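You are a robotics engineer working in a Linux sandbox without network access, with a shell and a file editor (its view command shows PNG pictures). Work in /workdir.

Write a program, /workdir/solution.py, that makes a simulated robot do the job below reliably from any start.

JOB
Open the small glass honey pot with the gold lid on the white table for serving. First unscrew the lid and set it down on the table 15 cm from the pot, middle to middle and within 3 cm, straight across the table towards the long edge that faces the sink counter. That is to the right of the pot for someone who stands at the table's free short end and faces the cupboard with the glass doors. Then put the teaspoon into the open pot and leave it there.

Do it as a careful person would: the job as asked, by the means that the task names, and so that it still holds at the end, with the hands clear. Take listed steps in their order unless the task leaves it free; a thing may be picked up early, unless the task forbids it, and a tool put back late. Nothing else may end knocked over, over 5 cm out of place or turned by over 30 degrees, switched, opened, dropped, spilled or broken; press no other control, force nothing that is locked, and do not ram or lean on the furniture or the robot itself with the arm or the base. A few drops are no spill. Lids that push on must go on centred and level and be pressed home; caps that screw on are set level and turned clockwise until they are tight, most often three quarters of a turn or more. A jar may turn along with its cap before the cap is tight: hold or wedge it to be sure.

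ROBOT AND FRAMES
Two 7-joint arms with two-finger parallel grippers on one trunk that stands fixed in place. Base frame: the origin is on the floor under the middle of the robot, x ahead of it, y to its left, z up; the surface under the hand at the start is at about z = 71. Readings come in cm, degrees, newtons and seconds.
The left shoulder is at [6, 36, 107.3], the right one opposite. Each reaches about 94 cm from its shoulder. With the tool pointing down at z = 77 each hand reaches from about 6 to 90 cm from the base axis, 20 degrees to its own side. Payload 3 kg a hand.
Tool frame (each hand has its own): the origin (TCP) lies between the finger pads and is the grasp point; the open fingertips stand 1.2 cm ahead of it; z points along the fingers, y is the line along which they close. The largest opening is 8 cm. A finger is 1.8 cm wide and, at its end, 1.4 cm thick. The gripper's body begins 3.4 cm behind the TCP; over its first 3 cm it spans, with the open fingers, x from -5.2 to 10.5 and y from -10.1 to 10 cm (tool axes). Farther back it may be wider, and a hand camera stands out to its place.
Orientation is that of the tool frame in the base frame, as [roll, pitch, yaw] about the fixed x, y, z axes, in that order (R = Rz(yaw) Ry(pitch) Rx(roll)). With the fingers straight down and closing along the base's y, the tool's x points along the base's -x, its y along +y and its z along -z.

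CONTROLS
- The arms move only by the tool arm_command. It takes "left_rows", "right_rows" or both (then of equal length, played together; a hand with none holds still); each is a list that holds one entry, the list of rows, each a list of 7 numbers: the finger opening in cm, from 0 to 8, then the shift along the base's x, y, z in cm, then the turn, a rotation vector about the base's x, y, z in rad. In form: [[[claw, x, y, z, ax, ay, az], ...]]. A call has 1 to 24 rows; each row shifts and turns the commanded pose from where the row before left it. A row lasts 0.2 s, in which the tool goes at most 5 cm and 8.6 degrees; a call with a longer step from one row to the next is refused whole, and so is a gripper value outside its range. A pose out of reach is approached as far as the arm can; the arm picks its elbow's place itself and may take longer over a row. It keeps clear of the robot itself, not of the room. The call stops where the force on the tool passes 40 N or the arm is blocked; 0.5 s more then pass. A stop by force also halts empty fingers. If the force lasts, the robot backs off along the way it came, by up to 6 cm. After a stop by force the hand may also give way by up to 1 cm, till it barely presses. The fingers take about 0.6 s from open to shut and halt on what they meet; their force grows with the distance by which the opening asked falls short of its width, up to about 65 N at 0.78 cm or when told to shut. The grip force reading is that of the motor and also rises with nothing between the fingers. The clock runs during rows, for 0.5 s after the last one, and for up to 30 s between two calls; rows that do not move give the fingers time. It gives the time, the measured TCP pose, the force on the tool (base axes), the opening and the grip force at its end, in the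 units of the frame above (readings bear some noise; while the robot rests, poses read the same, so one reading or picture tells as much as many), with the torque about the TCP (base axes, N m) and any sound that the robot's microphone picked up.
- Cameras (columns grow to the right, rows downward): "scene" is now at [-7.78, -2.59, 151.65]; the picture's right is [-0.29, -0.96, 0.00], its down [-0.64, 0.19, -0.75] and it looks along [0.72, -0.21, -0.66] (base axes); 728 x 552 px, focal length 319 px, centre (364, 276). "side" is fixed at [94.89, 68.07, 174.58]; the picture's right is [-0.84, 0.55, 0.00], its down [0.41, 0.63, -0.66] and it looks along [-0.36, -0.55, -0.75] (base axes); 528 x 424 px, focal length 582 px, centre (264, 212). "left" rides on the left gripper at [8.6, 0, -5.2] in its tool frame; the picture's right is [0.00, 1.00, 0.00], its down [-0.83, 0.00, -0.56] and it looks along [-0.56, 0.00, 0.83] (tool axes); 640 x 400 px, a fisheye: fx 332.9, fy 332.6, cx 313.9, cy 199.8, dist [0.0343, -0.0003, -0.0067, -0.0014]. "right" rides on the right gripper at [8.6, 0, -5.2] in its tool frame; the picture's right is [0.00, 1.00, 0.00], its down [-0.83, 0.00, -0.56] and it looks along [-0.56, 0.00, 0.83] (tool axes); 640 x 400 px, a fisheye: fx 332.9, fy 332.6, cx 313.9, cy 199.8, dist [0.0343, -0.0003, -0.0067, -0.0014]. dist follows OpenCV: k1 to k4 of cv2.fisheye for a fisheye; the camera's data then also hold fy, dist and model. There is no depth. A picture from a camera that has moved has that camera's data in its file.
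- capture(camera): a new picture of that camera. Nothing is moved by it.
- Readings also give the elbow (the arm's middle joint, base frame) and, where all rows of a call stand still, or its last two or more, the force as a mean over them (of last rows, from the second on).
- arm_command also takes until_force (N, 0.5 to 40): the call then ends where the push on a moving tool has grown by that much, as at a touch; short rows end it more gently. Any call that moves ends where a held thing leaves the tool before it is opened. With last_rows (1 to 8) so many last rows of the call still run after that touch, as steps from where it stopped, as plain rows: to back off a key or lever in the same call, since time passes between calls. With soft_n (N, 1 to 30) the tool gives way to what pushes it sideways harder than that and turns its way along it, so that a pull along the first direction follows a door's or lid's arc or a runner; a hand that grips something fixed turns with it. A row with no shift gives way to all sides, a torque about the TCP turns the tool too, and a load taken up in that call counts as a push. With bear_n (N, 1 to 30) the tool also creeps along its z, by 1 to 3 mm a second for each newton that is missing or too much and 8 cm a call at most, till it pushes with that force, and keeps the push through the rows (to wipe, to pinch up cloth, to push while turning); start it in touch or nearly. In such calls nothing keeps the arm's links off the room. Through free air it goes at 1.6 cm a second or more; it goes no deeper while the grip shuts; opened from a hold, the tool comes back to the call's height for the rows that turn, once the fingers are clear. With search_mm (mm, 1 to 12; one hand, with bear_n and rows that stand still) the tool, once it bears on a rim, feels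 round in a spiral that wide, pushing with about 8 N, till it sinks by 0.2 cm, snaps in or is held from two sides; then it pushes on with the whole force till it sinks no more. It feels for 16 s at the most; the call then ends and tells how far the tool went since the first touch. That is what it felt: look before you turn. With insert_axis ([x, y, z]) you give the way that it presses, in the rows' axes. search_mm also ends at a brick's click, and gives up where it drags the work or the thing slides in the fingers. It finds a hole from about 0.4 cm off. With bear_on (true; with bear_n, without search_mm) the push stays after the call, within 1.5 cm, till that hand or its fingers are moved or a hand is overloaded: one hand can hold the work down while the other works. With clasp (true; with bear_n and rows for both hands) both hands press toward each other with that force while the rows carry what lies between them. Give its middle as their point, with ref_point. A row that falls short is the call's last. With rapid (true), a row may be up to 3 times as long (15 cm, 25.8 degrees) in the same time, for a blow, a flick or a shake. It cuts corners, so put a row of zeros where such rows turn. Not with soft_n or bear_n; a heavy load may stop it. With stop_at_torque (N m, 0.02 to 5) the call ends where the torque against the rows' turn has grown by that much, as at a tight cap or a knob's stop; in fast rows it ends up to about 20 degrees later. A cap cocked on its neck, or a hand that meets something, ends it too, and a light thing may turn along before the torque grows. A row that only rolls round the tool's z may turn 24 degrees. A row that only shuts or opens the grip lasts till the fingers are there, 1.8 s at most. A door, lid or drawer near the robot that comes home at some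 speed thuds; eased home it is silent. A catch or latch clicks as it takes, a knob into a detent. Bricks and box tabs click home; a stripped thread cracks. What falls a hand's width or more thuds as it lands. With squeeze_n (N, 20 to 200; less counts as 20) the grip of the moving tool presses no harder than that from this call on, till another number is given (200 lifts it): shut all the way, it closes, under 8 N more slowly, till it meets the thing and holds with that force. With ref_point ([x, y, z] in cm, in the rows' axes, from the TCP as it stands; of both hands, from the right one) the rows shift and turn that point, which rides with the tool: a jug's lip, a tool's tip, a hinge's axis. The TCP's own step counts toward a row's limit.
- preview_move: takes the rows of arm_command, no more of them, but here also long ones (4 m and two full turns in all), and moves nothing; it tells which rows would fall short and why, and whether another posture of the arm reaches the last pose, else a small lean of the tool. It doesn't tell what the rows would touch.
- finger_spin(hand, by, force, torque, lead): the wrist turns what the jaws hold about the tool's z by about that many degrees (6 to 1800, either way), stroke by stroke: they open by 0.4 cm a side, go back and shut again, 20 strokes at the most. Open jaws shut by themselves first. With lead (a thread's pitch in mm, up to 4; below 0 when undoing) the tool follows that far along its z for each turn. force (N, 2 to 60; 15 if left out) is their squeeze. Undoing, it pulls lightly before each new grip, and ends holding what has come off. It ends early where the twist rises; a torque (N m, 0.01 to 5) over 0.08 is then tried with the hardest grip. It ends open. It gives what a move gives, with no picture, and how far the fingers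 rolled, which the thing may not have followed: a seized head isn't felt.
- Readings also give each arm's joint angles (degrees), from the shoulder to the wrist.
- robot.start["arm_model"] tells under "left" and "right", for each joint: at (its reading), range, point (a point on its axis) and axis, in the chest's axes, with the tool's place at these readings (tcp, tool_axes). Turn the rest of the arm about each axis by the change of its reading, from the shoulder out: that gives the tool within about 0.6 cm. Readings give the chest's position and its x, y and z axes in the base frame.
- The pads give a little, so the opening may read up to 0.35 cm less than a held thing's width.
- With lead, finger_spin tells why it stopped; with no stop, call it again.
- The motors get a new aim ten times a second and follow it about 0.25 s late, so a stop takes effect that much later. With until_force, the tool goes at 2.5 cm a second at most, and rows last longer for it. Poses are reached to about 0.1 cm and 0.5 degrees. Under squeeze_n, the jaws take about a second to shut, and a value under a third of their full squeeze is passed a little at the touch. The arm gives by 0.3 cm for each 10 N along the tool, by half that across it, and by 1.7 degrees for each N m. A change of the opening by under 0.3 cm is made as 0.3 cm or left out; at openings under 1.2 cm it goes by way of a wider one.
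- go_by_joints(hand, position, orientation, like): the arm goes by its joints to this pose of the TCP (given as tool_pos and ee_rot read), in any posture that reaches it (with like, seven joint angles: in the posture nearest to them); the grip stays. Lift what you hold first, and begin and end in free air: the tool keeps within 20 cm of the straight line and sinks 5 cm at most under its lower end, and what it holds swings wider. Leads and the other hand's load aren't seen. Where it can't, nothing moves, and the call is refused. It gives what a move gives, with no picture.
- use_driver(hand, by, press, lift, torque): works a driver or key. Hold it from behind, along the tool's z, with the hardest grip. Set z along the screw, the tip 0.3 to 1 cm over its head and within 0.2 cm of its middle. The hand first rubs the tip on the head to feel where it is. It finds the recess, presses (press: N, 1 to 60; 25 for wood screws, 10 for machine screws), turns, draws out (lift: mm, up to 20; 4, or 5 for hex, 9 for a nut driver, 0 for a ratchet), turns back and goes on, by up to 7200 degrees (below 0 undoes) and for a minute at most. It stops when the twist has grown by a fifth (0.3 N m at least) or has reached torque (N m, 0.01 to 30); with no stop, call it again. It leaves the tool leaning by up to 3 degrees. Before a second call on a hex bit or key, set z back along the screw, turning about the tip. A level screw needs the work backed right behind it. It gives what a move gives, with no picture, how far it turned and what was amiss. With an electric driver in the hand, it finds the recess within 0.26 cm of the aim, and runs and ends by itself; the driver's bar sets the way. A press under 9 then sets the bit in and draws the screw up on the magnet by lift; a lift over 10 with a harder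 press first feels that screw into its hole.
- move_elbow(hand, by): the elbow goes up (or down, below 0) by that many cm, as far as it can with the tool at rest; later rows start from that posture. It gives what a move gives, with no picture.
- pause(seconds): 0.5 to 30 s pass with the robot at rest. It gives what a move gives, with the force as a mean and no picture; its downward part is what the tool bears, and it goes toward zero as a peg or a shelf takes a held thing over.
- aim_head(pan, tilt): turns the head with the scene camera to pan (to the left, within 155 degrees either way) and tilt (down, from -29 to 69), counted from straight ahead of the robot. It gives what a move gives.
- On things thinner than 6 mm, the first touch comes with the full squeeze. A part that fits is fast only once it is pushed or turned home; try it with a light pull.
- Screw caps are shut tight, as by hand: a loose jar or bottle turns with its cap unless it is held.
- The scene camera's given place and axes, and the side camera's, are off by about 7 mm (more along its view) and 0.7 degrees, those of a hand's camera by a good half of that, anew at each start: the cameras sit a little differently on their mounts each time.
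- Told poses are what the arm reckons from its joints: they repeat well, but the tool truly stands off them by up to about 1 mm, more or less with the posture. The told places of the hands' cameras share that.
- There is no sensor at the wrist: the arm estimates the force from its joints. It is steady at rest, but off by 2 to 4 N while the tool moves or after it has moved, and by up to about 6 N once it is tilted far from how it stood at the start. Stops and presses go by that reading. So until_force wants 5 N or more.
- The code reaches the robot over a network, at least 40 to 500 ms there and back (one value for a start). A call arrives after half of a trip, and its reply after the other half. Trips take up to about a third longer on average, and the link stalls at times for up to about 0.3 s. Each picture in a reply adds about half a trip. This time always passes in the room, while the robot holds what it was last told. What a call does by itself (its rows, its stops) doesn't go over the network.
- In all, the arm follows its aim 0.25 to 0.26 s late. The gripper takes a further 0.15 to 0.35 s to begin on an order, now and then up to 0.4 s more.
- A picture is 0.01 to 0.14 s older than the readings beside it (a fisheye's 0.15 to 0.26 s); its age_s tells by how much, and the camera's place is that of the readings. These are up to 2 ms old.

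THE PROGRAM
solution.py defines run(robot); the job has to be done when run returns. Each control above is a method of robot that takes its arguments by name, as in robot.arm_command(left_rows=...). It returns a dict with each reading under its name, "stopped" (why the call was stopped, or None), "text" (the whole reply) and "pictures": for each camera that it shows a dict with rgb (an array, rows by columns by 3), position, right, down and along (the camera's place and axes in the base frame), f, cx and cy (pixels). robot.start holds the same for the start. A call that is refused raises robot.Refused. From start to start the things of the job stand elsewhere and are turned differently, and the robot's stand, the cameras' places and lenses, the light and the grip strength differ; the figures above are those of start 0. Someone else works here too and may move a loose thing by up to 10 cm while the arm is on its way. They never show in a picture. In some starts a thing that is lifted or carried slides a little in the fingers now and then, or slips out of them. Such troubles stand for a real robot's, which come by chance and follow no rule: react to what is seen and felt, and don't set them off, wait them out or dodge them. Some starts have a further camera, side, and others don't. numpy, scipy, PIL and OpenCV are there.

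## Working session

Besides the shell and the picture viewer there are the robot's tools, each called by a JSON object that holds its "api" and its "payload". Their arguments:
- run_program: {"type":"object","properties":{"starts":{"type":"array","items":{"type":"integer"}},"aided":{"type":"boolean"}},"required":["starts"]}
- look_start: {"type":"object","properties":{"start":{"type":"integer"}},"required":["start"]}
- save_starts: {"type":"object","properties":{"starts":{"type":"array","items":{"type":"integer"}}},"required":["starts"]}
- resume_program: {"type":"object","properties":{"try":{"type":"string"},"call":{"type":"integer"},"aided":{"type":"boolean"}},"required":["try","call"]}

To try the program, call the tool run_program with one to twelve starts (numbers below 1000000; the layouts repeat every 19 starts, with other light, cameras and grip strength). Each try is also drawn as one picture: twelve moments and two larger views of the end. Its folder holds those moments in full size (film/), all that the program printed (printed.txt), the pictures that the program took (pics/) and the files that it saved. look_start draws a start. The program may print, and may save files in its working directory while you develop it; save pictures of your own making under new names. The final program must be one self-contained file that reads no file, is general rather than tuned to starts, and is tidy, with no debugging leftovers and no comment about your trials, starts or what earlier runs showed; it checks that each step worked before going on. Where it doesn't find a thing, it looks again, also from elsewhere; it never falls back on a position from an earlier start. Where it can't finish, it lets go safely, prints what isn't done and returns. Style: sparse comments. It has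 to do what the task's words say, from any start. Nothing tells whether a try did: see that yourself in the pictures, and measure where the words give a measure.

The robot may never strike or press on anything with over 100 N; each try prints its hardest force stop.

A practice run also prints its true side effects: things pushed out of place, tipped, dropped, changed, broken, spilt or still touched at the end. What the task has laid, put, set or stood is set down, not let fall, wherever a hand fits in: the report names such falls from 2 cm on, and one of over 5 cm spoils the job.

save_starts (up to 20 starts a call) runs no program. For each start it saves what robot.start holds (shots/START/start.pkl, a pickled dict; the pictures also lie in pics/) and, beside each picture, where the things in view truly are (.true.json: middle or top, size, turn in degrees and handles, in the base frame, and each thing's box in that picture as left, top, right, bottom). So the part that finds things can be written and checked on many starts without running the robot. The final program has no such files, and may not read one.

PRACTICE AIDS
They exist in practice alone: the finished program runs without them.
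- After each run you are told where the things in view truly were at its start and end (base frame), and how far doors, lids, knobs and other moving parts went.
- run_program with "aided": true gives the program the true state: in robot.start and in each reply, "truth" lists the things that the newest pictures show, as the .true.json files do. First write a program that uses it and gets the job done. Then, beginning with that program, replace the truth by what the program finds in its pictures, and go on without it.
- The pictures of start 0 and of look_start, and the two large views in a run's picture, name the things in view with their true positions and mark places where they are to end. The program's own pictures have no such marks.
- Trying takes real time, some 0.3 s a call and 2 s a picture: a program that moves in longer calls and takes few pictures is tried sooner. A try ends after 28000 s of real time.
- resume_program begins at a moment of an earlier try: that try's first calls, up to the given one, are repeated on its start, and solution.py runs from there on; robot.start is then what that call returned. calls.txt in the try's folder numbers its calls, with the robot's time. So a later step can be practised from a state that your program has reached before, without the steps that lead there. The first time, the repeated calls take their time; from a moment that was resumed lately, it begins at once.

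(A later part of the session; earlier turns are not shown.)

```bash
cd /workdir/src && cat a_base.py d_plan.py
```

```text
"""Opens the honey pot, sets its lid down beside it and stands the teaspoon in it."""
import math
from collections import namedtuple
from contextlib import suppress

import cv2
import numpy as np
from scipy import ndimage
from scipy.optimize import least_squares
from scipy.spatial.distance import cdist
from scipy.spatial.transform import Rotation as Rot

SIDES = ("left", "right")
OTHER = {"left": "right", "right": "left"}
UP = np.array([0.0, 0.0, 1.0])

TABLE = 71.0
POT_R, POT_H, POT_FLOOR, RIM_R = 3.5, 9.6, 0.4, 2.55
LID_R, LID_H, LID_TOP, LID_AWAY = 2.87, 1.36, 9.9, 15.0


def unit(v):
    v = np.asarray(v, float)
    return v / np.linalg.norm(v, axis=-1, keepdims=True)


def heading(degrees):
    a = np.radians(degrees)
    return np.stack([np.cos(a), np.sin(a), 0 * a], -1)


def bearing(v):
    v = np.asarray(v, float)
    return np.degrees(np.arctan2(v[..., 1], v[..., 0]))


def wrap(degrees):
    return (degrees + 180) % 360 - 180


def gap(a, b):
    return np.linalg.norm(np.asarray(a, float)[..., :2] - np.asarray(b, float)[..., :2], axis=-1)


def pose(xy, z, azimuth, lean=0.0):
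    """x, y, z of the TCP, the azimuth of the hand's camera side, and the lean of the
    fingers from straight down towards that side. The jaws close level."""
    xy = np.asarray(xy, float)
    return np.stack(np.broadcast_arrays(xy[..., 0], xy[..., 1], z, azimuth, lean), -1).astype(float)


def axes_of(poses):
    side, lean = heading(poses[..., 3]), np.radians(poses[..., 4:])
    return np.stack([side * np.cos(lean) + UP * np.sin(lean), heading(poses[..., 3] - 90), side * np.sin(lean) - UP * np.cos(lean)], -1)


def moved(poses, shift):
    shift = np.asarray(shift, float)
    return poses + np.concatenate([shift, 0 * shift[..., :2]], -1)


def ridden(xy, before, after):
    """Where a point ends that rides along with something which goes from one x, y, yaw to another."""
    turn = after[2] - before[2]
    return after[:2] + (xy - before[:2]) @ heading(np.array([turn, turn + 90]))[:, :2]


def choices(*options):
    """Every combination of the options, one flat array each."""
    return [a.ravel() for a in np.meshgrid(*options, indexing="ij")]


REST = {"left": pose((40, 44), 106, 180), "right": pose((40, -44), 106, 180)}


class Arm:
    def __init__(self, start, side):
        model = start["arm_model"][side]
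        axes = np.array(start["chest axes"], float).T
        origin = np.array(start["chest position"], float)
        self.q0 = np.radians(model["at"])
        self.low, self.high = np.radians(model["range"]).T
        self.point = np.array(model["point"], float) @ axes.T + origin
        self.axis = unit(np.array(model["axis"], float) @ axes.T)
        self.tcp = axes @ np.array(model["tcp"], float) + origin
        self.R0 = Rot.from_matrix(axes @ np.array(model["tool_axes"], float).T).as_matrix()
        self.K = np.array([np.cross(np.eye(3), a) for a in self.axis])
        self.shoulder = self.point[0]
        self.point[6] += self.axis[6] * ((self.point[5] - self.point[6]) @ self.axis[6])
        self.rest = self.ik(REST[side][:3], axes_of(REST[side]), np.radians([[0, -20, 0, 140, 0, 55, 0]]), 30)[0][0]

    def fk(self, q):
        """For rows of joint angles: the TCP, the tool's axes, the joints' points and their axes."""
        d = np.atleast_2d(q) - self.q0
        R, t = np.tile(np.eye(3), (len(d), 1, 1)), np.zeros((len(d), 3))
        points, axes = np.empty((2, len(d), 7, 3))
        for j, K in enumerate(self.K):
            points[:, j], axes[:, j] = R @ self.point[j] + t, R @ self.axis[j]
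            R = R @ (np.eye(3) + np.sin(d[:, j, None, None]) * K + (1 - np.cos(d[:, j, None, None])) * (K @ K))
            t = points[:, j] - R @ self.point[j]
        return R @ self.tcp + t, R @ self.R0, points, axes

    def ik(self, p, R, q, steps):
        """Damped least squares from the seeds q. The last joint is left unlimited."""
        low, high = self.low + 0.07, self.high - 0.07
        low[3], low[6], high[6] = math.radians(33), -99, 99
        for step in range(steps + 1):
            P, Q, points, axes = self.fk(q)
            error = np.concatenate([(p - P) / 30, Rot.from_matrix(R @ Q.transpose(0, 2, 1)).as_rotvec()], 1)
            if step == steps:
                return q, np.linalg.norm(error, axis=1) < 0.01
            J = np.concatenate([np.cross(axes, P[:, None] - points) / 30, axes], 2)
            dq = (J @ np.linalg.solve(J.transpose(0, 2, 1) @ J + 0.003 * np.eye(6), error[..., None]))[..., 0]
            q = np.clip(q + dq * np.minimum(1, 0.5 / (np.abs(dq).max(1, keepdims=True) + 1e-9)), low, high)


# Spheres (x, y, z, radius) in the tool's axes: slab, motor, camera and its strut, flange and its tabs.
HAND = np.array([[x, y, z, 2.0] for x, z in ((0, -5.5), (-0.8, -8.3), (0.8, -8.3)) for y in np.linspace(-8.3, 8.3, 7)]
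                + [[-3.4, 0, -6.3, 1.9], [9.2, 0, -6.7, 2.1], [5.5, 0, -8.5, 1.3]]
                + [[0, 0, -13, 4.5], [0, 0, -17.5, 4.5], [0, -6, -12.4, 3.1], [0, 6, -12.4, 3.1]])
# From the middle of the wrist: x towards the elbow or the hand, y towards the side on which the forearm bulges.
FOREARM = np.array([[38, 0, 0, 6.5], [30, 0, 0, 6], [22, 0, 0, 5.8], [14, 2, 0, 5], [7, 1, 0, 4.5],
                    [13, 6.5, 0, 3.8], [6.5, 8, 0, 4.2], [0, 7.5, 0, 5.3]])
WRIST = np.array([[0, -1, 0, 5.6], [4.4, 0, 0, 5.3], [8.8, 0, 0, 4.6], [8.8, 0, -4.5, 4.2]])
LID_HELD = np.array([[x, 0, 0.6, 1.5] for x in (-1.4, 1.4)])
CLUTTER_TOP, STAGE_Z = TABLE + 13, TABLE + 30
Plan = namedtuple("Plan", "cost side path joints index")


def fingers(opening):
    y = np.asarray(opening, float)[..., None] / 2
    y = np.array([-1, 1] * 2) * (y + [0.7, 0.7, 1.4, 1.4])
    return np.stack(np.broadcast_arrays(0.0, y, [0.4, 0.4, -2, -2], [0.9, 0.9, 1.3, 1.3]), -1)


def joined(*parts):
    lead = np.broadcast_shapes(*[np.shape(part)[:-2] for part in parts])
    return np.concatenate([np.broadcast_to(part, lead + np.shape(part)[-2:]) for part in parts], -2)


def placed(spheres, p, R):
    centres = p[..., None, :] + spheres[..., :3] @ np.swapaxes(R, -1, -2)
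    return np.concatenate([centres, np.broadcast_to(spheres[..., 3:], centres.shape[:-1] + (1,))], -1)


def links(arm, q):
    """Spheres for the forearm and the wrist at these joint angles."""
    _, R, points, axes = arm.fk(q.reshape(-1, 7))
    wrist, z = points[:, 4], R[..., 2]
    out = unit(points[:, 6] - wrist)
    bulge = np.cross(z, out) * np.sign(arm.shoulder[1])
    back = axes[:, 4] * np.sign((axes[:, 4] * (points[:, 3] - wrist)).sum(1, keepdims=True))
    spheres = joined(placed(FOREARM, wrist, np.stack([back, bulge, z], -1)), placed(WRIST, wrist, np.stack([out, bulge, z], -1)))
    return spheres.reshape(*q.shape[:-1], -1, 4)


def body(arm, q):
    return joined(links(arm, q), placed(HAND, *arm.fk(q)[:2])[0])


def finely(paths, step=5.0, turn=20.0):
    parts = [paths[..., :1, :]]
    for k in range(paths.shape[-2] - 1):
        a, b = paths[..., k:k + 1, :], paths[..., k + 1:k + 2, :]
        n = math.ceil(max(np.linalg.norm((b - a)[..., :3], axis=-1).max() / step, np.linalg.norm((b - a)[..., 3:], axis=-1).max() / turn, 1))
        parts.append(a + (b - a) * np.arange(1, n + 1)[:, None] / n)
    return np.concatenate(parts, -2)


def staging(poses):
    """Poses above the given ones that are high and near enough to swing to and from."""
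    return pose(poses[..., :2] * np.minimum(1, 74 / gap(poses, (0, 0)))[..., None], STAGE_Z, poses[..., 3], poses[..., 4])


def staged(*keys):
    keys = np.broadcast_arrays(*keys)
    return np.stack([staging(keys[0]), *keys], -2)


def crowding(clearance, wanted):
    return 3 * np.clip(1 - clearance / wanted, 0, 1) ** 2 + 20 * (clearance < 0.1) + 5 * np.maximum(-clearance, 0)


def beside(across, above):
    """Distance from an upright prism, given those from its side and from its top."""
    return np.hypot(np.maximum(across, 0), np.maximum(above, 0)) + np.minimum(np.maximum(across, above), 0)


def pot_shape(pot):
    return [(*pot[:2], POT_R, TABLE + LID_TOP)]


def lid_shape(lid):
    return [(*lid[:2], LID_R, TABLE + LID_H)]


def spoon_shape(spoon):
    return [(*(spoon[:2] + u * heading(spoon[2])[:2]), r, TABLE + h)
            for u, r, h in ((-6, 0.9, 0.3), (-3.5, 0.9, 0.5), (-1, 0.9, 0.9), (1.5, 0.9, 1.3), (3.8, 1.5, 1.4), (5.6, 1.5, 1.4))]


class Planner:
    def __init__(self, arms, table, grid, taken):
        self.arms, self.table, self.grid = arms, table, grid
        self.free = (ndimage.distance_transform_edt(~taken) if taken.any() else np.full(taken.shape, 200.0)) * grid.cell - 2.5

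    def room(self, pts):
        """How far points are from the clutter, seen from above."""
        i = np.clip(np.rint((pts[..., :2] - self.grid.low) / self.grid.cell).astype(int), 0, np.array(self.free.shape) - 1)
        return self.free[i[..., 0], i[..., 1]]

    def nearness(self, spheres, things, tcp):
        """Cost of passing the clutter and the things; one that the TCP is right over is being worked on."""
        z, radius = spheres[..., 2], spheres[..., 3]
        cost = crowding((beside(self.room(spheres), z - CLUTTER_TOP) - radius).min((1, 2)) + 1, 4)
        clear = np.full(len(spheres), 99.0)
        for x, y, r, top in things:
            d = (beside(np.hypot(spheres[..., 0] - x, spheres[..., 1] - y) - r, z - top) - radius).min(2)
            clear = np.minimum(clear, np.where((gap(tcp, (x, y)) < 2) & (top > TABLE + 5), 99, d).min(1))
        return cost + crowding(clear, 2.5)

    def plans(self, paths, cost, things, front, sides=SIDES, other=None, most=250):
        """The paths (n, key poses, 5) that an arm can follow, best first. front: spheres for the
        fingers and what they hold. other: spheres of the other arm, if it isn't at rest."""
        fine = finely(paths, 6.0, 25.0)
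        p, R = fine[..., :3], axes_of(fine)
        front = np.broadcast_to(front, (len(paths),) + front.shape[-2:])
        found = []
        for side in sides:
            arm, z = self.arms[side], R[..., 2]
            out = p - 20.7 * z - arm.shoulder
            along = (out * z).sum(-1)
            stretch = np.hypot(along, np.linalg.norm(out - along[..., None] * z, axis=-1) - 8.8).max(1)
            rough = cost + (np.maximum(stretch - 66, 0) / 3) ** 2
            keep = np.flatnonzero(stretch < 71.5)
            keep = keep[np.argsort(rough[keep])[:20 * most]]
            if not len(keep):
                continue
            spheres = placed(joined(HAND, front[keep])[:, None], p[keep], R[keep])
            lowest = (spheres[..., :len(HAND), 2] - spheres[..., :len(HAND), 3]).min((1, 2))
            extra = self.nearness(spheres, things, p[keep]) + 50 * (lowest < TABLE + 0.2)
            best = np.argsort(rough[keep] + extra)[:most]
            keep, extra, spheres = keep[best], extra[best], spheres[best]
            strain, joints = self.follow(arm, p[keep], R[keep])
            forearm = links(arm, joints)
            extra += strain + self.nearness(forearm, things, p[keep] + 99) + crowding((forearm[..., 2] - forearm[..., 3]).min((1, 2)) - TABLE, 2)
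            them = body(self.arms[OTHER[side]], self.arms[OTHER[side]].rest) if other is None else other
            for i in np.flatnonzero(cost[keep] + extra < 60):
                mine = joined(spheres[i], forearm[i]).reshape(-1, 4)
                apart = (cdist(mine[:, :3], them[:, :3]) - mine[:, 3:] - them[:, 3]).min()
                found.append(Plan(cost[keep[i]] + extra[i] + crowding(apart, 2.5), side, paths[keep[i]], joints[i], keep[i]))
        return sorted(found, key=lambda plan: plan.cost)

    @staticmethod
    def follow(arm, p, R):
        """Tracks each path with three postures of the wrist and keeps the one with the least strain."""
        n, count = p.shape[:2]
        q = np.radians(np.tile([[0, 25, 0, 105, 0, 55, 0], [0, 40, 0, 100, 130, 55, 0], [0, 40, 0, 100, -130, 55, 0]], (n, 1)))
        p, R = np.repeat(p, 3, 0), np.repeat(R, 3, 0)
        q[:, 0] = arm.axis[0, 2] * np.radians(bearing(p[:, 0] - 20 * R[:, 0, :, 2] - arm.shoulder))
        Q = arm.fk(q)[1]
        q[:, 6] = np.sign(arm.axis[6] @ arm.R0[:, 2]) * np.radians(bearing(np.einsum("nij,ni->nj", Q, R[:, 0, :, 0])))
        track, fine = [], np.ones(3 * n, bool)
        for k in range(count):
            q, there = arm.ik(p[:, k], R[:, k], q, 3 if k else 14)
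            fine &= there
            track.append(q)
        track = np.stack(track, 1)
        middle = (track[..., 6].max(1) + track[..., 6].min(1) - arm.low[6] - arm.high[6]) / 2
        track[..., 6] -= 2 * np.pi * np.rint(middle / (2 * np.pi))[:, None]
        margin = np.degrees(np.minimum(track - arm.low, arm.high - track).min(1))
        low, high = np.degrees(track.min(1)), np.degrees(np.abs(track).max(1))
        strain = ((np.maximum(20 - margin, 0) / 10) ** 2).sum(1) + (np.maximum(48 - low[:, 3], 0) / 8) ** 2
        strain += (np.maximum(15 - low[:, 5], 0) / 20) ** 2 + (high[:, 2] / 40) ** 2
        strain += 99 * (~fine | (margin.min(1) < 3) | (np.abs(np.diff(track, axis=1)).max((1, 2)) > 1))
        best = 3 * np.arange(n) + strain.reshape(n, 3).argmin(1)
        return strain[best], track[best]

    def spots(self, near, things, space, step=5.0):
        """Places on the table with so much space around them, nearest first."""
        xy = Grid((35, -45), (95, 45), step).xy.reshape(-1, 2)
        clear = np.min([self.table.margin(xy), self.room(xy)] + [gap(xy, t) - t[2] for t in things], 0)
        xy = xy[clear > space]
        return xy[np.argsort(gap(xy, near))]

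    def looking(self, point, z, things, earlier):
        """Plans that bring a hand's camera nearly over a point, away from where earlier pictures were taken."""
        azimuth, back = choices(np.arange(0, 360, 30.0), [5, 12, 20])
        eye = pose(point + back[:, None] * heading(azimuth)[:, :2], z + 27, azimuth, 26 - np.degrees(np.arctan2(back, 27)))
        cost = back / 8 + np.abs(azimuth - 180) / 200 + sum(np.maximum(22 - gap(eye, pic["position"]), 0) / 3 for pic in earlier)
        return self.plans(staged(moved(eye, -axes_of(eye) @ [8.6, 0, -5.2])), cost, things, fingers(8))

    def opening(self, pot, goal, things):
        """Plans for the hand that holds the pot, where it stands or nearer, and the one that takes the lid off."""
        spots = self.spots(pot, things, 8)
        spots = spots[np.max([gap(spots, arm.shoulder) for arm in self.arms.values()], 0) < 76]
        pairs = []
        for work in [pot[:2], *spots[:40]]:
            way = gap(work, pot)
            if way and pairs and min(pair[0] for pair in pairs) < 4.5 + 0.12 * way:
                break
            first, turn = choices(np.arange(-120, 121, 15.0), np.arange(-60, 61, 15.0) if way else [0.0])
            at = lambda xy, back, z, azimuth: pose(xy - back * heading(azimuth)[:, :2], z, azimuth, HOLD_LEAN)
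            paths = staged(at(pot[:2], 12, TABLE + 18, first), at(pot[:2], 9, HOLD_Z, first), at(pot[:2], HOLD_SHORT, HOLD_Z, first),
                           at(work, HOLD_SHORT, HOLD_Z, first + turn))
            front = joined(fingers(8), [[x, 0, HOLD_SHORT, POT_R] for x in (-4, 2)])
            tried = {}
            for hold in self.plans(paths, np.abs(turn) / 60 + (1.5 + 0.12 * way if way else 0), things, front, most=80):
                if hold.cost < 25 and len(tried) < 8 and tried.setdefault((hold.side, hold.path[-1, 3]), hold) is hold:
                    pairs += [(hold.cost + top.cost, hold, top) for top in self.unscrewing(hold, work, goal, things)[:1]]
        return sorted(pairs, key=lambda pair: pair[0])

    def unscrewing(self, hold, work, goal, things):
        ring = work + 14 * heading(np.arange(0, 360, 30))[:, :2]
        spots = np.concatenate([[goal[:2]], ring[(self.table.margin(ring) > 8) & (self.room(ring) > 6)]])
        way = finely(hold.path[2:], 2.0)
        swept = placed(joined(HAND, fingers(8), [[-4, 0, 0, POT_R]]), way[:, :3], axes_of(way)).reshape(-1, 4)
        clear = (beside(cdist(spots, swept[:, :2]) - LID_R, swept[:, 2] - TABLE - LID_H) - swept[:, 3]).min(1)
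        for thing in things:
            clear = np.minimum(clear, gap(spots, thing) - thing[2] - LID_R)
        i, begin, lean, turn = choices(np.arange(len(spots)), [-45, -30, -15], [-25, 30], [-60, 0, 60])
        azimuth = hold.path[-1, 3] + 180 * (lean > 0) + begin
        top, end = TABLE + LID_TOP + 0.2, azimuth + STROKE
        paths = staged(pose(work, top + 7, azimuth, lean), pose(work, top, azimuth, lean), pose(work, top, end, lean),
                       pose(work, top + 4, end, lean), pose(spots[i], top + 3, end + turn, lean),
                       pose(spots[i], TABLE + LID_H + 0.2, end + turn, lean))
        cost = 1.5 * (i > 0) + crowding(clear[i], 2.5) + np.abs(turn) / 200
        return self.plans(paths, cost, things + pot_shape(work), joined(fingers(7), LID_HELD), [OTHER[hold.side]],
                          body(self.arms[hold.side], hold.joints[-1]), 60)

    def lid_carry(self, lid, goal, things):
        azimuth, lean, turn, height = choices(np.arange(0, 360, 15.0), [-20, 0, 20, 35], [-45, 0, 45], [2.0, 12.0])
        z = TABLE + 0.25 + tip_drop(lean)
        paths = staged(pose(lid, z + 10, azimuth, lean), pose(lid, z, azimuth, lean), pose(lid, z + height, azimuth, lean),
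                       pose(goal, z + height, azimuth + turn, lean), pose(goal, z, azimuth + turn, lean))
        cost = np.abs(turn) / 200 + height / 8 + np.abs(lean - 15) / 60
        return self.plans(paths, cost, things, joined(fingers(8), LID_HELD))

    def exposure(self, paths):
        """For how long these paths hold the spoon where it could bounce off the table or into the clutter."""
        fine = finely(paths)
        middle, ahead = (fine[..., :3] + axes_of(fine) @ held_point([u, 0, 1]) for u in (0, 1))
        height = middle[..., 2] - TABLE
        landings = np.array([middle, middle - 0.9 * height[..., None] * (ahead - middle)])
        space = np.minimum(self.table.margin(landings), self.room(landings) + 5).min(0)
        steps = np.diff(fine, axis=1)
        seconds = np.maximum(np.linalg.norm(steps[..., :3], axis=-1) / 15, np.linalg.norm(steps[..., 3:], axis=-1) / 35)
        return ((np.clip(1 - space / (5 + 0.6 * height), 0, 2) ** 2 + height / 200)[:, 1:] * seconds).sum(1)

    def standing(self, spoons, pot, things, before=None):
        """Plans that take a lying spoon by the handle, carry it low, turn it upright and lower it into the pot.
        before: the cost of getting each of many spoons to lie there; these are planned more roughly."""
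        rough = before is not None
        ring = pot[:2] + 15 * heading(np.arange(0, 360, 45))[:, :2]
        i, turn, k, onward, skew = choices(np.arange(len(spoons)), np.arange(-240, 241, 30.0 if rough else 15.0),
                                           [-1] if rough else np.arange(-1, 8), [0.5] if rough else [0.1, 0.5], [0] if rough else [-10, 0, 10])
        take = spoon_grasp(spoons[i], HANDLE, skew, TAKE_LEAN)
        end = pose(pot, 0, take[:, 3] + turn, TAKE_LEAN - 90)
        end = moved(end, np.append(pot[:2], TABLE + POT_FLOOR + 2) - end[:, :3] - axes_of(end) @ held_point([5, 0, 0.9]))
        low = pose(np.where(k[:, None] < 0, take[:, :2], ring[k]), take[:, 2] + 3, take[:, 3] + 0.4 * turn * (k >= 0), TAKE_LEAN)
        via = pose(low[:, :2] + onward[:, None] * (end - low)[:, :2], TABLE + 19, (low[:, 3] + end[:, 3]) / 2, TAKE_LEAN - 45)
        paths = staged(moved(take, UP * 9), take, moved(take, UP * 3), low, via, moved(end, UP * (POT_H + 2)), end)
        cost = np.abs(turn) / 200 + np.abs(skew) / 6 + gap(low, take) / 50 + 2.5 * self.exposure(paths[:, 3:7])
        front = joined(fingers(2.6), [[*held_point([u, 0, 1]), r] for u, r in ((-6, 0.6), (0, 0.6), (3.5, 1.3), (5.8, 1.3))])
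        return [plan._replace(index=i[plan.index]) for plan in self.plans(paths, cost + (before[i] if rough else 0), things, front, most=500)]

    def shifting(self, spoon, pot, things):
        """Plans that lay the spoon down where it can be taken by the handle, with the cost of that."""
        spots = self.spots(spoon, things, 8, 6.0)
        spots = spots[(np.min([gap(spots, arm.shoulder) for arm in self.arms.values()], 0) < 82) & (self.table.margin(spots) > 10)][:16]
        i, yaw = choices(np.arange(len(spots)), np.arange(0, 360, 30.0))
        targets = np.column_stack([spots[i], yaw])
        later = {}
        for plan in self.standing(targets, pot, things, gap(targets, spoon) / 15) if len(targets) else []:
            later.setdefault(plan.index, plan.cost)
        later = np.array(list(later.items())[:30]).reshape(-1, 2)
        u, facing, skew, lean = choices([-5.6, HANDLE, -1.5, 0.8, 4.5], [0, 180], [-45, -30, -15, 0, 15, 30, 45], [-20, 0, 20, 35, 48])
        takes = spoon_grasp(spoon, u, facing + skew, lean)
        axis = spoon[2] + skew
        lying = np.array([-6.3, -3, 0, 3.5, 5.8]) - u[:, None]
        held = (spoon[:2] + u[:, None] * heading(spoon[2])[:2])[:, None] + lying[..., None] * heading(axis)[:, None, :2]
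        held = (np.concatenate([held, np.full_like(held[..., :1], TABLE + 1)], -1) - takes[:, None, :3]) @ axes_of(takes)
        front = joined(fingers(spoon_opening(u, skew)), np.concatenate([held, np.ones_like(held[..., :1])], -1))
        effort = (skew / 28) ** 2 + 1.0 * (u > 3) + 1.0 * (u < -5) + 0.4 * (u < -3)
        grasps = self.plans(staged(moved(takes, UP * 9), takes), effort, things, front, most=150)[:14]
        if not grasps or not len(later):
            return []
        routes = np.array([[0, 2.2], [-9, 2.2], [9, 2.2], [-16, 2.2], [16, 2.2], [0, 12]])
        g, t, spin, route = choices([plan.index for plan in grasps], np.arange(len(later)), [0, 1], np.arange(len(routes)))
        aside, height = routes[route].T
        target = targets[later[t, 0].astype(int)]
        turn = (target[:, 2] - axis[g]) % 360 - 360 * spin
        put = spoon_grasp(target, u[g], facing[g], lean[g])
        put[:, 3] = takes[g, 3] + turn
        middle = (takes[g, :2] + put[:, :2]) / 2 + aside[:, None] * heading(bearing(put - takes[g]) + 90)[:, :2]
        via = pose(middle, takes[g, 2] + height, takes[g, 3] + turn / 5, lean[g])
        lift = UP * height[:, None]
        paths = staged(moved(takes[g], UP * 9), takes[g], moved(takes[g], lift), via, moved(put, lift), put)
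        cost = 1.5 + effort[g] + later[t, 1] + np.abs(turn) / 150 + height / 6 + np.abs(aside) / 20
        cost += np.clip(1 - self.table.margin(middle) / 10, 0, 3) ** 2 * 4
        return self.plans(paths, cost, things, front[g], most=400)
```

```bash
cd /workdir/src && cat d0_grasp.py d1_pot.py e_bot.py f_job.py
```

```text
HOLD_Z, HOLD_LEAN, HOLD_SHORT, STROKE = TABLE + 5.5, 86.0, 0.3, 60.0
HANDLE, TAKE_LEAN = -4.1, 35.0


def tip_drop(lean):
    """How far the fingertips' lowest corner lies under the TCP."""
    return 1.2 * np.cos(np.radians(lean)) + 0.9 * np.abs(np.sin(np.radians(lean)))


def spoon_grasp(spoon, u, turn, lean):
    """The pose with the fingertips on the table, on both sides of the lying spoon at u along it."""
    azimuth = spoon[..., 2] + turn
    back = 1.2 * np.sin(np.radians(lean)) - 0.9 * np.cos(np.radians(lean)) * np.sign(lean)
    xy = spoon[..., :2] + (np.asarray(u)[..., None] * heading(spoon[..., 2]) - np.asarray(back)[..., None] * heading(azimuth))[..., :2]
    return pose(xy, TABLE + tip_drop(lean), azimuth, lean)


def spoon_opening(u, skew):
    return 2.6 + 2.2 * (u > 2) + 2.2 * np.tan(np.radians(np.abs(skew)))


def held_point(points, slide=0.0, droop=0.0):
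    """Points of the spoon in the tool's axes when it is held by the handle, and has slid out and drooped so much."""
    points, angle = np.asarray(points, float), np.radians(TAKE_LEAN + np.asarray(droop))
    u, v, h = points[..., 0] - HANDLE + slide, points[..., 1], points[..., 2]
    return np.stack(np.broadcast_arrays(-0.9 + u * np.cos(angle) + h * np.sin(angle), -v, 1.2 + u * np.sin(angle) - h * np.cos(angle)), -1)


# Radius and height of the rings that show on the open pot from above, and of its mouth from close by.
POT_RINGS = np.array([[2.55, 9.6], [2.7, 9.3], [2.6, 8.5], [3.48, 5.7]])
MOUTH_RINGS = np.array([[2.6, 9.45], [2.6, 8.9]])


def best_of(score, guess, coarse, fine):
    """The best point of a coarse lattice around a guess, refined on a fine one, and its score."""
    points = guess + coarse.reshape(-1, len(guess))
    points = points[np.argsort(-score(points, True))[:40]]
    points = (points[:, None] + fine.reshape(-1, len(guess))).reshape(-1, len(guess))
    scores = score(points, False)
    return points[scores.argmax()], scores.max()


def pot_near(pic, guess, reach, rings=POT_RINGS):
    """Where the open pot stands, and how well its rings show there."""
    around = np.tile(np.arange(0, 360, 10.0), len(rings))
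    radius, height = np.repeat(rings, 36, 0).T
    outline = radius[:, None] * heading(around) + (TABLE + height[:, None]) * UP
    edges = Edges(pic, 1.0), Edges(pic, 2.0)

    def score(xy, rough):
        points = np.pad(xy, ((0, 0), (0, 1)))[:, None] + outline
        return edges[rough].mean_along(points, heading(around + 90), 0.6)

    return best_of(score, guess, lattice((reach, 0.25), (reach, 0.25)), lattice((0.1, 0.1), (0.1, 0.1)))


def spoon_held(pic, p, R):
    """How far the spoon has slid out of the fingers and drooped, by its outline in that hand's picture."""
    front = np.flatnonzero(SPOON_POINTS[:, 0] > 0)
    outline = np.concatenate([SPOON_RING[front] + part * (SPOON_RING[front + 1] - SPOON_RING[front]) for part in (0.25, 0.75)])
    ways = np.tile(SPOON_WAYS[front], (2, 1))
    edges = Edges(pic, 0.8, 1.5), Edges(pic, 2.0, 1.5)

    def score(seats, rough):
        slide, droop, sway, skew = seats.T[..., None]
        points = held_point(outline, slide, droop)
        tangents = held_point(outline + ways, slide, droop) - points
        points[..., 1] += sway + skew * (outline[:, 0] - 4)
        return edges[rough].mean_along(p + points @ R.T, tangents @ R.T, 0.8) - 0.003 * np.abs(droop[:, 0])

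    seat, value = best_of(score, np.array([-0.5, 17, 0, 0]), lattice((2.5, 0.1), (27, 1.5), (0.4, 0.1), (0, 1)),
                          lattice((0.05, 0.05), (0.75, 0.75), (0.04, 0.04), (0.04, 0.02)))
    return seat[:2], value


def spoon_in_pot(pic, pot):
    """How clearly a handle rises from the pot's floor and leans on its rim: a narrow ridge, seen from its side."""
    turn, twist, out = choices(np.arange(0, 360, 2.0), [-60, -30, 0, 30, 60], [-2.6, -1.3, 0, 1.3])
    foot = np.append(pot, TABLE + POT_FLOOR) + out[:, None] * heading(turn + twist)
    way = unit(np.append(pot, TABLE + POT_H) + (RIM_R - 0.3) * heading(turn) - foot)[:, None]
    line = foot[:, None] + np.linspace(7, 13.2, 16)[:, None] * way
    across = np.cross(unit(line - pic["position"]), way)
    plain, across = np.linalg.norm(across, axis=-1).min(1) > 0.5, unit(across)
    light, edges = np.log(blur(balanced(pic), 0.6).mean(2) + 0.15), Edges(pic, 0.7)
    left, middle, right = (sample(pic, line + k * across, light)[0] for k in (-0.55, 0, 0.55))
    ridge = np.clip(np.maximum(np.minimum(left, right) - middle, middle - np.maximum(left, right)) / 0.08, -0.5, 1)
    flanks = [np.maximum(edges.along(line + k * across, way), edges.along(line + 2 * k * across, way)) for k in (-0.15, 0.15)]
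    return ((ridge + np.minimum(*flanks)).mean(1) * plain).max() / 2


SURVEY = {"left": pose((48, 17), 112, 180, -6), "right": pose((48, -17), 112, 180, -6)}


class Hitch(Exception):
    """A step did not go as planned."""


class Lost(Hitch):
    """A thing was looked for everywhere and not found."""


class Bot:
    """Moves the hands through poses and takes pictures with their mounting errors removed."""

    def __init__(self, robot):
        self.robot, self.now = robot, dict(robot.start)
        self.arms = {side: Arm(robot.start, side) for side in SIDES}
        self.claw = {side: min(8.0, float(self.read(side, "gripper_width"))) for side in SIDES}
        self.aim = dict(REST)
        self.shots = {side: [(robot.start["pictures"][side], *self.frame(side))] for side in SIDES}
        self.mount = {side: np.zeros(6) for side in SIDES}
        self.trail = {side: [] for side in SIDES}
        self.busy = set(SIDES)

    def call(self, name, **args):
        try:
            reply = getattr(self.robot, name)(**args)
        except self.robot.Refused as refusal:
            raise Hitch(f"{name} was refused: {refusal}") from refusal
        self.now.update(reply)
        return reply

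    def read(self, side, name):
        return np.array(self.now[f"{side}_{name}"], float)

    def frame(self, side):
        return self.read(side, "tool_pos"), Rot.from_euler("xyz", self.read(side, "ee_rot"), degrees=True).as_matrix()

    def place(self, side):
        p, R = self.frame(side)
        azimuth = self.aim[side][3] + wrap(bearing(R[:, 1]) + 90 - self.aim[side][3])
        return pose(p, p[2], azimuth, math.degrees(math.atan2(R[2, 0], -R[2, 2])))

    def holds(self, side):
        return self.read(side, "gripper_width") > 0.06

    def picture(self, side):
        pic = self.call("capture", camera=side)["pictures"][side]
        if self.claw[side] == 8 and len(self.shots[side]) < 4:
            self.shots[side].append((pic, *self.frame(side)))
            error = mount_error(self.shots[side])
            self.mount[side] = self.mount[side] if error is None else error
        return shifted(pic, *self.frame(side), self.mount[side])

    def rows(self, side, keys, step, turn, braced=False):
        way = finely(np.array([self.aim[side] if braced else self.place(side), *keys]), step, turn)
        R = axes_of(way)
        R[0] = R[0] if braced else self.frame(side)[1]
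        turns = Rot.from_matrix(R[1:] @ R[:-1].transpose(0, 2, 1)).as_rotvec()
        return np.column_stack([np.full(len(turns), self.claw[side]), np.diff(way[:, :3], axis=0), turns]).tolist()

    def play(self, side, rows, **options):
        for i in range(0, len(rows), 24):
            stopped = self.call("arm_command", **{side + "_rows": [rows[i:i + 24]]}, **options)["stopped"]
            if stopped:
                return stopped

    def go(self, side, *keys, step=3.0, turn=7.0, braced=False, **options):
        """braced: the hand is under load, so the rows start from its last aim, not from where it is."""
        stopped = self.play(side, self.rows(side, keys, step, turn, braced), **options)
        self.aim[side] = keys[-1]
        miss = np.abs(self.place(side) - keys[-1])
        if stopped or (miss > [1, 1, 1, 6, 6]).any():
            raise Hitch(stopped or f"the {side} hand fell short")

    def carry(self, side, *keys, **options):
        """Like go, for a hand that holds something; it keeps the way back."""
        for key in keys:
            self.go(side, key, **options)
            self.trail[side].append(key)
            if not self.holds(side):
                raise Hitch(f"the {side} hand has lost its hold")

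    def land(self, side, key, slack=0.3):
        """Lowers the hand until it touches at about this pose; tells how far above the pose it stopped."""
        self.go(side, moved(key, UP * (slack + 1)), step=2.0)
        for _ in range(3):
            self.play(side, self.rows(side, [moved(key, -UP * 0.6)], 0.12, 2.0), until_force=6)
            self.aim[side] = self.place(side)
            if self.aim[side][2] < key[2] + slack:
                break
        return self.aim[side][2] - key[2]

    def grip(self, side, opening):
        if opening != self.claw[side]:
            self.claw[side] = float(opening)
            self.play(side, [[self.claw[side], 0, 0, 0, 0, 0, 0]])
        self.aim[side] = self.place(side)
        self.trail[side] = [] if opening else [self.aim[side]]
        return self.read(side, "gripper_width")

    def swing(self, side, key, joints):
        angles = Rot.from_matrix(axes_of(key)).as_euler("xyz", degrees=True)
        try:
            stopped = self.call("go_by_joints", hand=side, position=key[:3].tolist(), orientation=angles.tolist(),
                                like=np.degrees(joints).tolist())["stopped"]
        except Hitch:
            return False
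        self.aim[side] = key
        self.busy.add(side)
        return not stopped

    def can_follow(self, side, keys):
        rows = self.rows(side, keys, 15.0, 30.0)[:24]
        return "every row is in reach" in self.call("preview_move", **{side + "_rows": [rows]})["text"]

    def let_go(self, side):
        self.grip(side, min(8.0, self.read(side, "gripper_width") + 1.8))

    def put_back(self, side):
        """Takes what the hand holds back along its way to where it was gripped."""
        trail = self.trail[side]
        if self.holds(side) and np.abs(self.place(side) - trail[0])[:3].max() > 0.6:
            with suppress(Hitch):
                self.go(side, *trail[:0:-1], moved(trail[0], UP * 0.4), step=1.5)
            self.play(side, self.rows(side, trail[:1], 0.2, 4.0), until_force=8)
        self.let_go(side)

    def withdraw(self, side):
        """Backs the hand away from whatever it stands at, and raises it."""
        here = self.place(side)
        if here[2] < STAGE_Z - 3:
            back = -axes_of(here)[:, 2]
            away = moved(here, back * 9 if here[4] > 70 else back * 2 if here[4] < -30 else UP * 2)
            above = pose(away, max(away[2], TABLE + 18), *away[3:])
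            self.play(side, self.rows(side, [away], 1.5, 7.0))
            self.play(side, self.rows(side, [above, staging(above)], 4.0, 7.0))


LID_LEVELS = TABLE + LID_TOP - LID_H / 2, TABLE + LID_H / 2
# The least scores at which a thing counts as seen.
SPOON_SURE, STILL_SURE, HELD_SURE, STANDING_SURE, POT_SURE, MOUTH_SURE = 0.48, 0.36, 0.32, 0.58, 0.53, 0.24


class Job:
    def __init__(self, robot):
        self.bot = Bot(robot)
        self.table = self.planner = self.pot = self.lid = self.spoon = None
        self.capped, self.off_table, self.served = True, False, False
        self.tried, self.ruled_out, self.spoon_trail = [], [], []

    def goal(self):
        return self.pot + LID_AWAY * self.table.right[:2]

    def things(self, pot=True, lid=True, spoon=True):
        return ((pot_shape(self.pot) if pot else []) + (lid_shape(self.lid) if lid and not self.capped else [])
                + (spoon_shape(self.spoon) if spoon and self.spoon is not None else []))

    def undone(self):
        steps = {"unscrewing the lid": not self.capped,
                 "setting the lid beside the pot": not self.capped and gap(self.lid, self.goal()) < 2.5,
                 "putting the teaspoon into the pot": self.served}
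        return [name for name, done in steps.items() if not done]

    def begin(self, plans):
        """Brings a hand to the start of the best plan that it can follow; plans like earlier ones come later."""
        def cost(plan):
            alike = [old for old in self.tried if old.side == plan.side and old.path.shape == plan.path.shape
                     and (np.abs(wrap(old.path - plan.path)) < [3, 3, 3, 20, 10]).all()]
            return plan.cost + 3 * len(alike)

        plans = [plan for plan in plans if plan.cost < 20]
        for _ in range(min(8, len(plans))):
            plan = min(plans, key=cost)
            self.tried.append(plan)
            if not self.bot.trail[OTHER[plan.side]]:
                self.rest(OTHER[plan.side])
            self.bot.withdraw(plan.side)
            if self.bot.swing(plan.side, plan.path[0], plan.joints[0]) and self.bot.can_follow(plan.side, plan.path[1:]):
                return plan
        raise Hitch("no safe way to get there")

    def rest(self, side):
        if side in self.bot.busy:
            self.bot.withdraw(side)
            if self.bot.swing(side, REST[side], self.bot.arms[side].rest):
                self.bot.busy.discard(side)

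    def let_go(self):
        """Sets down what the hands still hold, the upper hand first."""
        for side in sorted(SIDES, key=lambda side: self.bot.place(side)[4]):
            if self.bot.trail[side]:
                self.bot.put_back(side)
                self.rest(side)

    def overview(self):
        for side in SIDES:
            self.rest(side)
        for side in SIDES:
            self.bot.swing(side, SURVEY[side], self.bot.arms[side].rest)
            self.bot.grip(side, 8)
        self.bot.call("aim_head", pan=-5, tilt=48)
        return [self.bot.picture(side) for side in SIDES] + [self.bot.call("capture", camera="scene")["pictures"]["scene"]]

    def look(self, point, z=TABLE, earlier=()):
        plan = self.begin(self.planner.looking(point, z, self.things(), earlier))
        self.bot.grip(plan.side, 8)
        self.bot.go(plan.side, plan.path[1], step=4.0)
        return self.bot.picture(plan.side)

    def views_of_pot(self, first, count):
        """The given picture, then new ones, each from another side."""
        pics = [first]
        yield first
        while len(pics) < count:
            pics.append(self.look(self.pot, TABLE + 6, pics))
            yield pics[-1]

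    def lid_in(self, pics):
        """The middle of the best lid in the pictures, on the pot or on the table; None if there is none."""
        fits = [(*fit(z), "dist" in pic) for pic in pics for fit in lids(pic) for z in LID_LEVELS]
        fits = [(misfit + 0.1 * (not close), middle) for middle, misfit, close in fits
                if misfit < 0.17 and (self.table is None or self.table.margin(middle) > 0)]
        return min(fits, key=lambda fit: fit[0])[1] if fits else None

    def sweep(self):
        xy = Grid((48, -36), (95, 45), 18.0).xy.reshape(-1, 2)
        return sorted(xy[self.table.margin(xy) > -4], key=lambda point: gap(point, self.pot))

    def survey(self):
        pics = self.overview()
        lid = self.lid_in(pics)
        if lid is None:
            raise Lost("no lid in view")
        self.pot = self.lid = lid[:2]
        self.table = Table(pics, lid)
        grid = Grid((20, -70), (140, 60), 0.5)
        self.planner = Planner(self.bot.arms, self.table, grid, np.zeros(grid.xy.shape[:2], bool))
        with suppress(Hitch):
            self.find_spoon(self.likely_spoons(pics))
        self.planner = Planner(self.bot.arms, self.table, grid, clutter(pics[:2], self.table, grid, self.things()))

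    def likely_spoons(self, pics):
        return [spoon for _, spoon in spoons_in(pics, self.table, (70, 0), 45)[:3]]

    def spoon_hints(self, first):
        yield from first
        yield from self.likely_spoons(self.overview())
        yield from self.sweep()

    def find_spoon(self, hints):
        self.spoon = None
        for hint in self.spoon_hints(hints):
            with suppress(Hitch):
                pic = self.look(hint[:2])
                found = [spoon_near(pic, spoon, 0.6, 6) for _, spoon in spoons_in([pic], self.table, hint, 18)[:4]]
                found = [(score - 0.1 * sum(gap(spoon, old) < 2 for old in self.ruled_out), spoon) for spoon, score in found]
                score, spoon = max(found, key=lambda f: f[0], default=(0, None))
                if score > SPOON_SURE:
                    self.spoon, self.off_table = spoon, False
                    return
        self.ruled_out, self.off_table = [], True
        raise Lost("the teaspoon is nowhere to be seen")

    def find_lid(self, pic):
        lid = self.lid_in([pic])
        for point in [self.lid, None, *self.sweep()]:
            if lid is not None:
                break
            with suppress(Hitch):
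                point = self.lid_in(self.overview()) if point is None else point
                lid = None if point is None else self.lid_in([self.look(point[:2])])
        if lid is None:
            raise Lost("the lid is nowhere to be seen")
        return lid

    def find_pot(self, first):
        for pic in self.views_of_pot(first, 4):
            pot, score = pot_near(pic, self.pot, 11)
            if score > POT_SURE:
                return pot, pic
        raise Lost("the open pot is nowhere to be seen")

    def review(self):
        """Looks at how things stand."""
        pic = self.look(self.pot if self.capped or gap(self.lid, self.pot) > 20 else (2 * self.pot + self.lid) / 3, TABLE + 6)
        lid = self.find_lid(pic)
        self.lid, self.capped = lid[:2], lid[2] > TABLE + 5
        if self.capped:
            self.pot = self.lid
        else:
            self.pot, pic = self.find_pot(pic)
            self.served = self.off_table and any(spoon_in_pot(view, self.pot) > STANDING_SURE for view in self.views_of_pot(pic, 6))

    def sight_lid(self, side, expected):
        """How far the lid is from where a hand on its way to it expects it."""
        lid = self.lid_in([self.bot.picture(side)])
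        if lid is None or gap(lid, expected) > 1.5 or (lid[2] > TABLE + 5) != self.capped:
            raise Hitch("the lid is not where it was")
        return np.append(lid[:2] - expected[:2], 0)

    def open_pot(self):
        bot, things = self.bot, self.things(pot=False)
        hold = self.begin([hold._replace(cost=cost) for cost, hold, _ in self.planner.opening(self.pot, self.goal(), things)])
        side, (_, high, low, grip, work) = hold.side, hold.path
        bot.grip(side, 8)
        shift = np.zeros(3)
        for key in (high, low, low + (grip - low) / 3):
            bot.go(side, moved(key, shift), step=2.5)
            shift = self.sight_lid(side, self.pot)
        bot.go(side, moved(grip, shift), step=1.5, until_force=12)
        if abs(bot.grip(side, 0) - 2 * POT_R) > 0.5:
            raise Hitch("the pot is not in the jaws")
        self.pot = self.lid = self.pot + shift[:2]
        if gap(work, grip) > 1 or work[3] != grip[3]:
            bot.carry(side, moved(bot.aim[side], UP * 0.4), moved(work, UP * 0.4), step=2.0)
            bot.go(side, work, step=0.2)
        here = bot.place(side)
        under = here[:2] + HOLD_SHORT * heading(here[3])[:2]
        hold = hold._replace(path=np.array([*hold.path[:3], moved(grip, shift), here]), joints=np.radians([bot.read(side, "joint angles")]))
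        top = self.begin(self.planner.unscrewing(hold, under, self.goal(), things))
        self.unscrew(top, under)
        self.set_lid(top.side, *top.path[4:])

    def unscrew(self, plan, under):
        """Turns the lid stroke by stroke, until a light pull finds it free."""
        bot, side = self.bot, plan.side
        tension = lambda: bot.read(OTHER[side], "contact_force")[2] - bot.read(side, "contact_force")[2]
        bot.grip(side, 7.6)
        bot.go(side, plan.path[1])
        first, last = moved(plan.path[2:4], self.sight_lid(side, under) / 2)
        bot.go(side, moved(first, UP * 2))
        bot.go(side, first, step=1.0, until_force=12)
        for _ in range(12):
            if abs(bot.grip(side, 0) - 2 * LID_R) > 0.5:
                raise Hitch("the lid is not in the jaws")
            last = moved(last, UP * 0.04)
            bot.go(side, last, turn=5.0, braced=True)
            bot.trail[side] = [last]
            slack = tension()
            bot.go(side, moved(last, UP * 0.85), step=0.22, braced=True)
            if tension() - slack < 10:
                with suppress(Hitch):
                    return bot.carry(side, moved(last, UP * 2), step=0.4, until_force=15)
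            if not bot.holds(side):
                raise Hitch("the lid has slipped from the jaws")
            bot.go(side, last, step=0.3, braced=True)
            bot.grip(side, 7.6)
            bot.go(side, pose(first, last[2], *first[3:]), turn=8.0)
        raise Hitch("the lid does not come off")

    def set_lid(self, side, *keys):
        self.bot.carry(side, *keys[:-1])
        if self.bot.land(side, keys[-1], 0.5) > 1.5:
            raise Hitch("something lies under the lid")
        self.bot.let_go(side)
        self.lid, self.capped = keys[-1][:2], False
        self.rest(side)

    def move_lid(self):
        plan = self.begin(self.planner.lid_carry(self.lid, self.goal(), self.things(lid=False)))
        bot, side = self.bot, plan.side
        bot.grip(side, 8)
        bot.go(side, plan.path[1])
        take, lift = moved(plan.path[2:4], self.sight_lid(side, self.lid))
        bot.go(side, moved(take, UP * 2))
        bot.go(side, take, step=0.2, until_force=8)
        if abs(bot.grip(side, 0) - 2 * LID_R) > 0.5:
            raise Hitch("the lid is not in the jaws")
        self.set_lid(side, lift, *plan.path[4:])

    def take_spoon(self, plan, flat):
        """Follows the plan down to the lying spoon, looking on the way, and lifts it. Tells the pose that gripped it.
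        flat: it must not roll onto its side in the jaws."""
        bot, side, take = self.bot, plan.side, plan.path[2]
        along = (take[:2] - self.spoon[:2]) @ heading(self.spoon[2])[:2]
        bot.grip(side, spoon_opening(along, (take[3] - self.spoon[2] + 90) % 180 - 90))
        for height in (9, 3):
            bot.go(side, moved(take, UP * height))
            spoon, score = spoon_near(bot.picture(side), self.spoon, 1.2, 9, whole=False)
            if score < STILL_SURE:
                self.ruled_out.append(self.spoon)
                raise Hitch("the teaspoon is not where it lay")
            take = pose(ridden(take[:2], self.spoon, spoon), take[2], take[3] + spoon[2] - self.spoon[2], take[4])
            self.spoon = spoon
        if bot.land(side, take) > 0.3:
            raise Hitch("something lies under the fingers")
        if bot.grip(side, 0) < 0.4 * flat or not bot.holds(side):
            raise Hitch("the teaspoon is not in the jaws as it should be")
        self.ruled_out = []
        bot.carry(side, pose(take, plan.path[3, 2], *take[3:]), step=1.5)
        return take

    def move_spoon(self):
        """Stands the spoon in the pot; one that lies badly for that is first laid down another way."""
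        self.find_spoon(self.spoon_trail if self.spoon is None else [self.spoon])
        things = self.things(spoon=False)
        direct = self.planner.standing(self.spoon[None], self.pot, things)
        indirect = [] if direct and direct[0].cost < 5 else self.planner.shifting(self.spoon, self.pot, things)
        plan = self.begin(direct + indirect)
        to_pot = any(plan is other for other in direct)
        bot, side, take, put = self.bot, plan.side, self.take_spoon(plan, to_pot), plan.path[-1]
        if to_pot:
            self.spoon, self.spoon_trail = None, [self.spoon, plan.path[5], self.pot]
            bot.carry(side, *plan.path[4:7])
            self.insert(side)
        else:
            bot.carry(side, *plan.path[4:6])
            bot.land(side, put)
            bot.let_go(side)
            self.spoon = np.append(ridden(self.spoon[:2], take[[0, 1, 3]], put[[0, 1, 3]]), self.spoon[2] + put[3] - take[3])

    def insert(self, side):
        """Lowers the upright spoon into the pot as it sits in the fingers. These stay above the rim."""
        bot = self.bot
        (slide, droop), score = spoon_held(bot.picture(side), *bot.frame(side))
        if score < HELD_SURE:
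            raise Hitch("the teaspoon is not in the hand as it should be")
        upright = pose(self.pot, TABLE, bot.aim[side][3], TAKE_LEAN + droop - 90)
        bottom = moved(upright, UP * (POT_FLOOR + 2.2) - axes_of(upright) @ held_point([5, 0, 0.9], slide, droop))
        short = max(TABLE + POT_H + 0.3 + tip_drop(upright[4]) - bottom[2], 0)
        if short > 3:
            raise Hitch("the teaspoon has slid too far into the fingers")
        bot.carry(side, moved(bottom, UP * (POT_H + 1)), step=1.5)
        bot.carry(side, moved(bottom, UP * (POT_H - 3.2)), step=0.5, until_force=8)
        if pot_near(bot.picture(side), self.pot, 1.2, MOUTH_RINGS)[1] < MOUTH_SURE:
            raise Hitch("the teaspoon is not in the pot's mouth")
        bot.carry(side, moved(bottom, UP * short), step=0.5, until_force=8)
        bot.grip(side, 2.0)
        self.off_table = True

    def work(self):
        patience = 18
        while patience > 0:
            patience -= 1
            try:
                if self.planner is None:
                    self.survey()
                self.review()
                if self.capped:
                    self.open_pot()
                elif gap(self.lid, self.goal()) > 1.2:
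                    self.move_lid()
                elif not self.served:
                    self.move_spoon()
                else:
                    return
            except Hitch as hitch:
                print(f"Looking again: {hitch}")
                patience -= 4 * isinstance(hitch, Lost)
            self.let_go()


def run(robot):
    job = Job(robot)
    try:
        job.work()
    except Hitch as hitch:
        print(f"Giving up: {hitch}")
    finally:
        with suppress(Hitch):
            job.let_go()
            for side in SIDES:
                job.rest(side)
    print("Not done: " + ", ".join(job.undone()) if job.undone() else "Done.")
```

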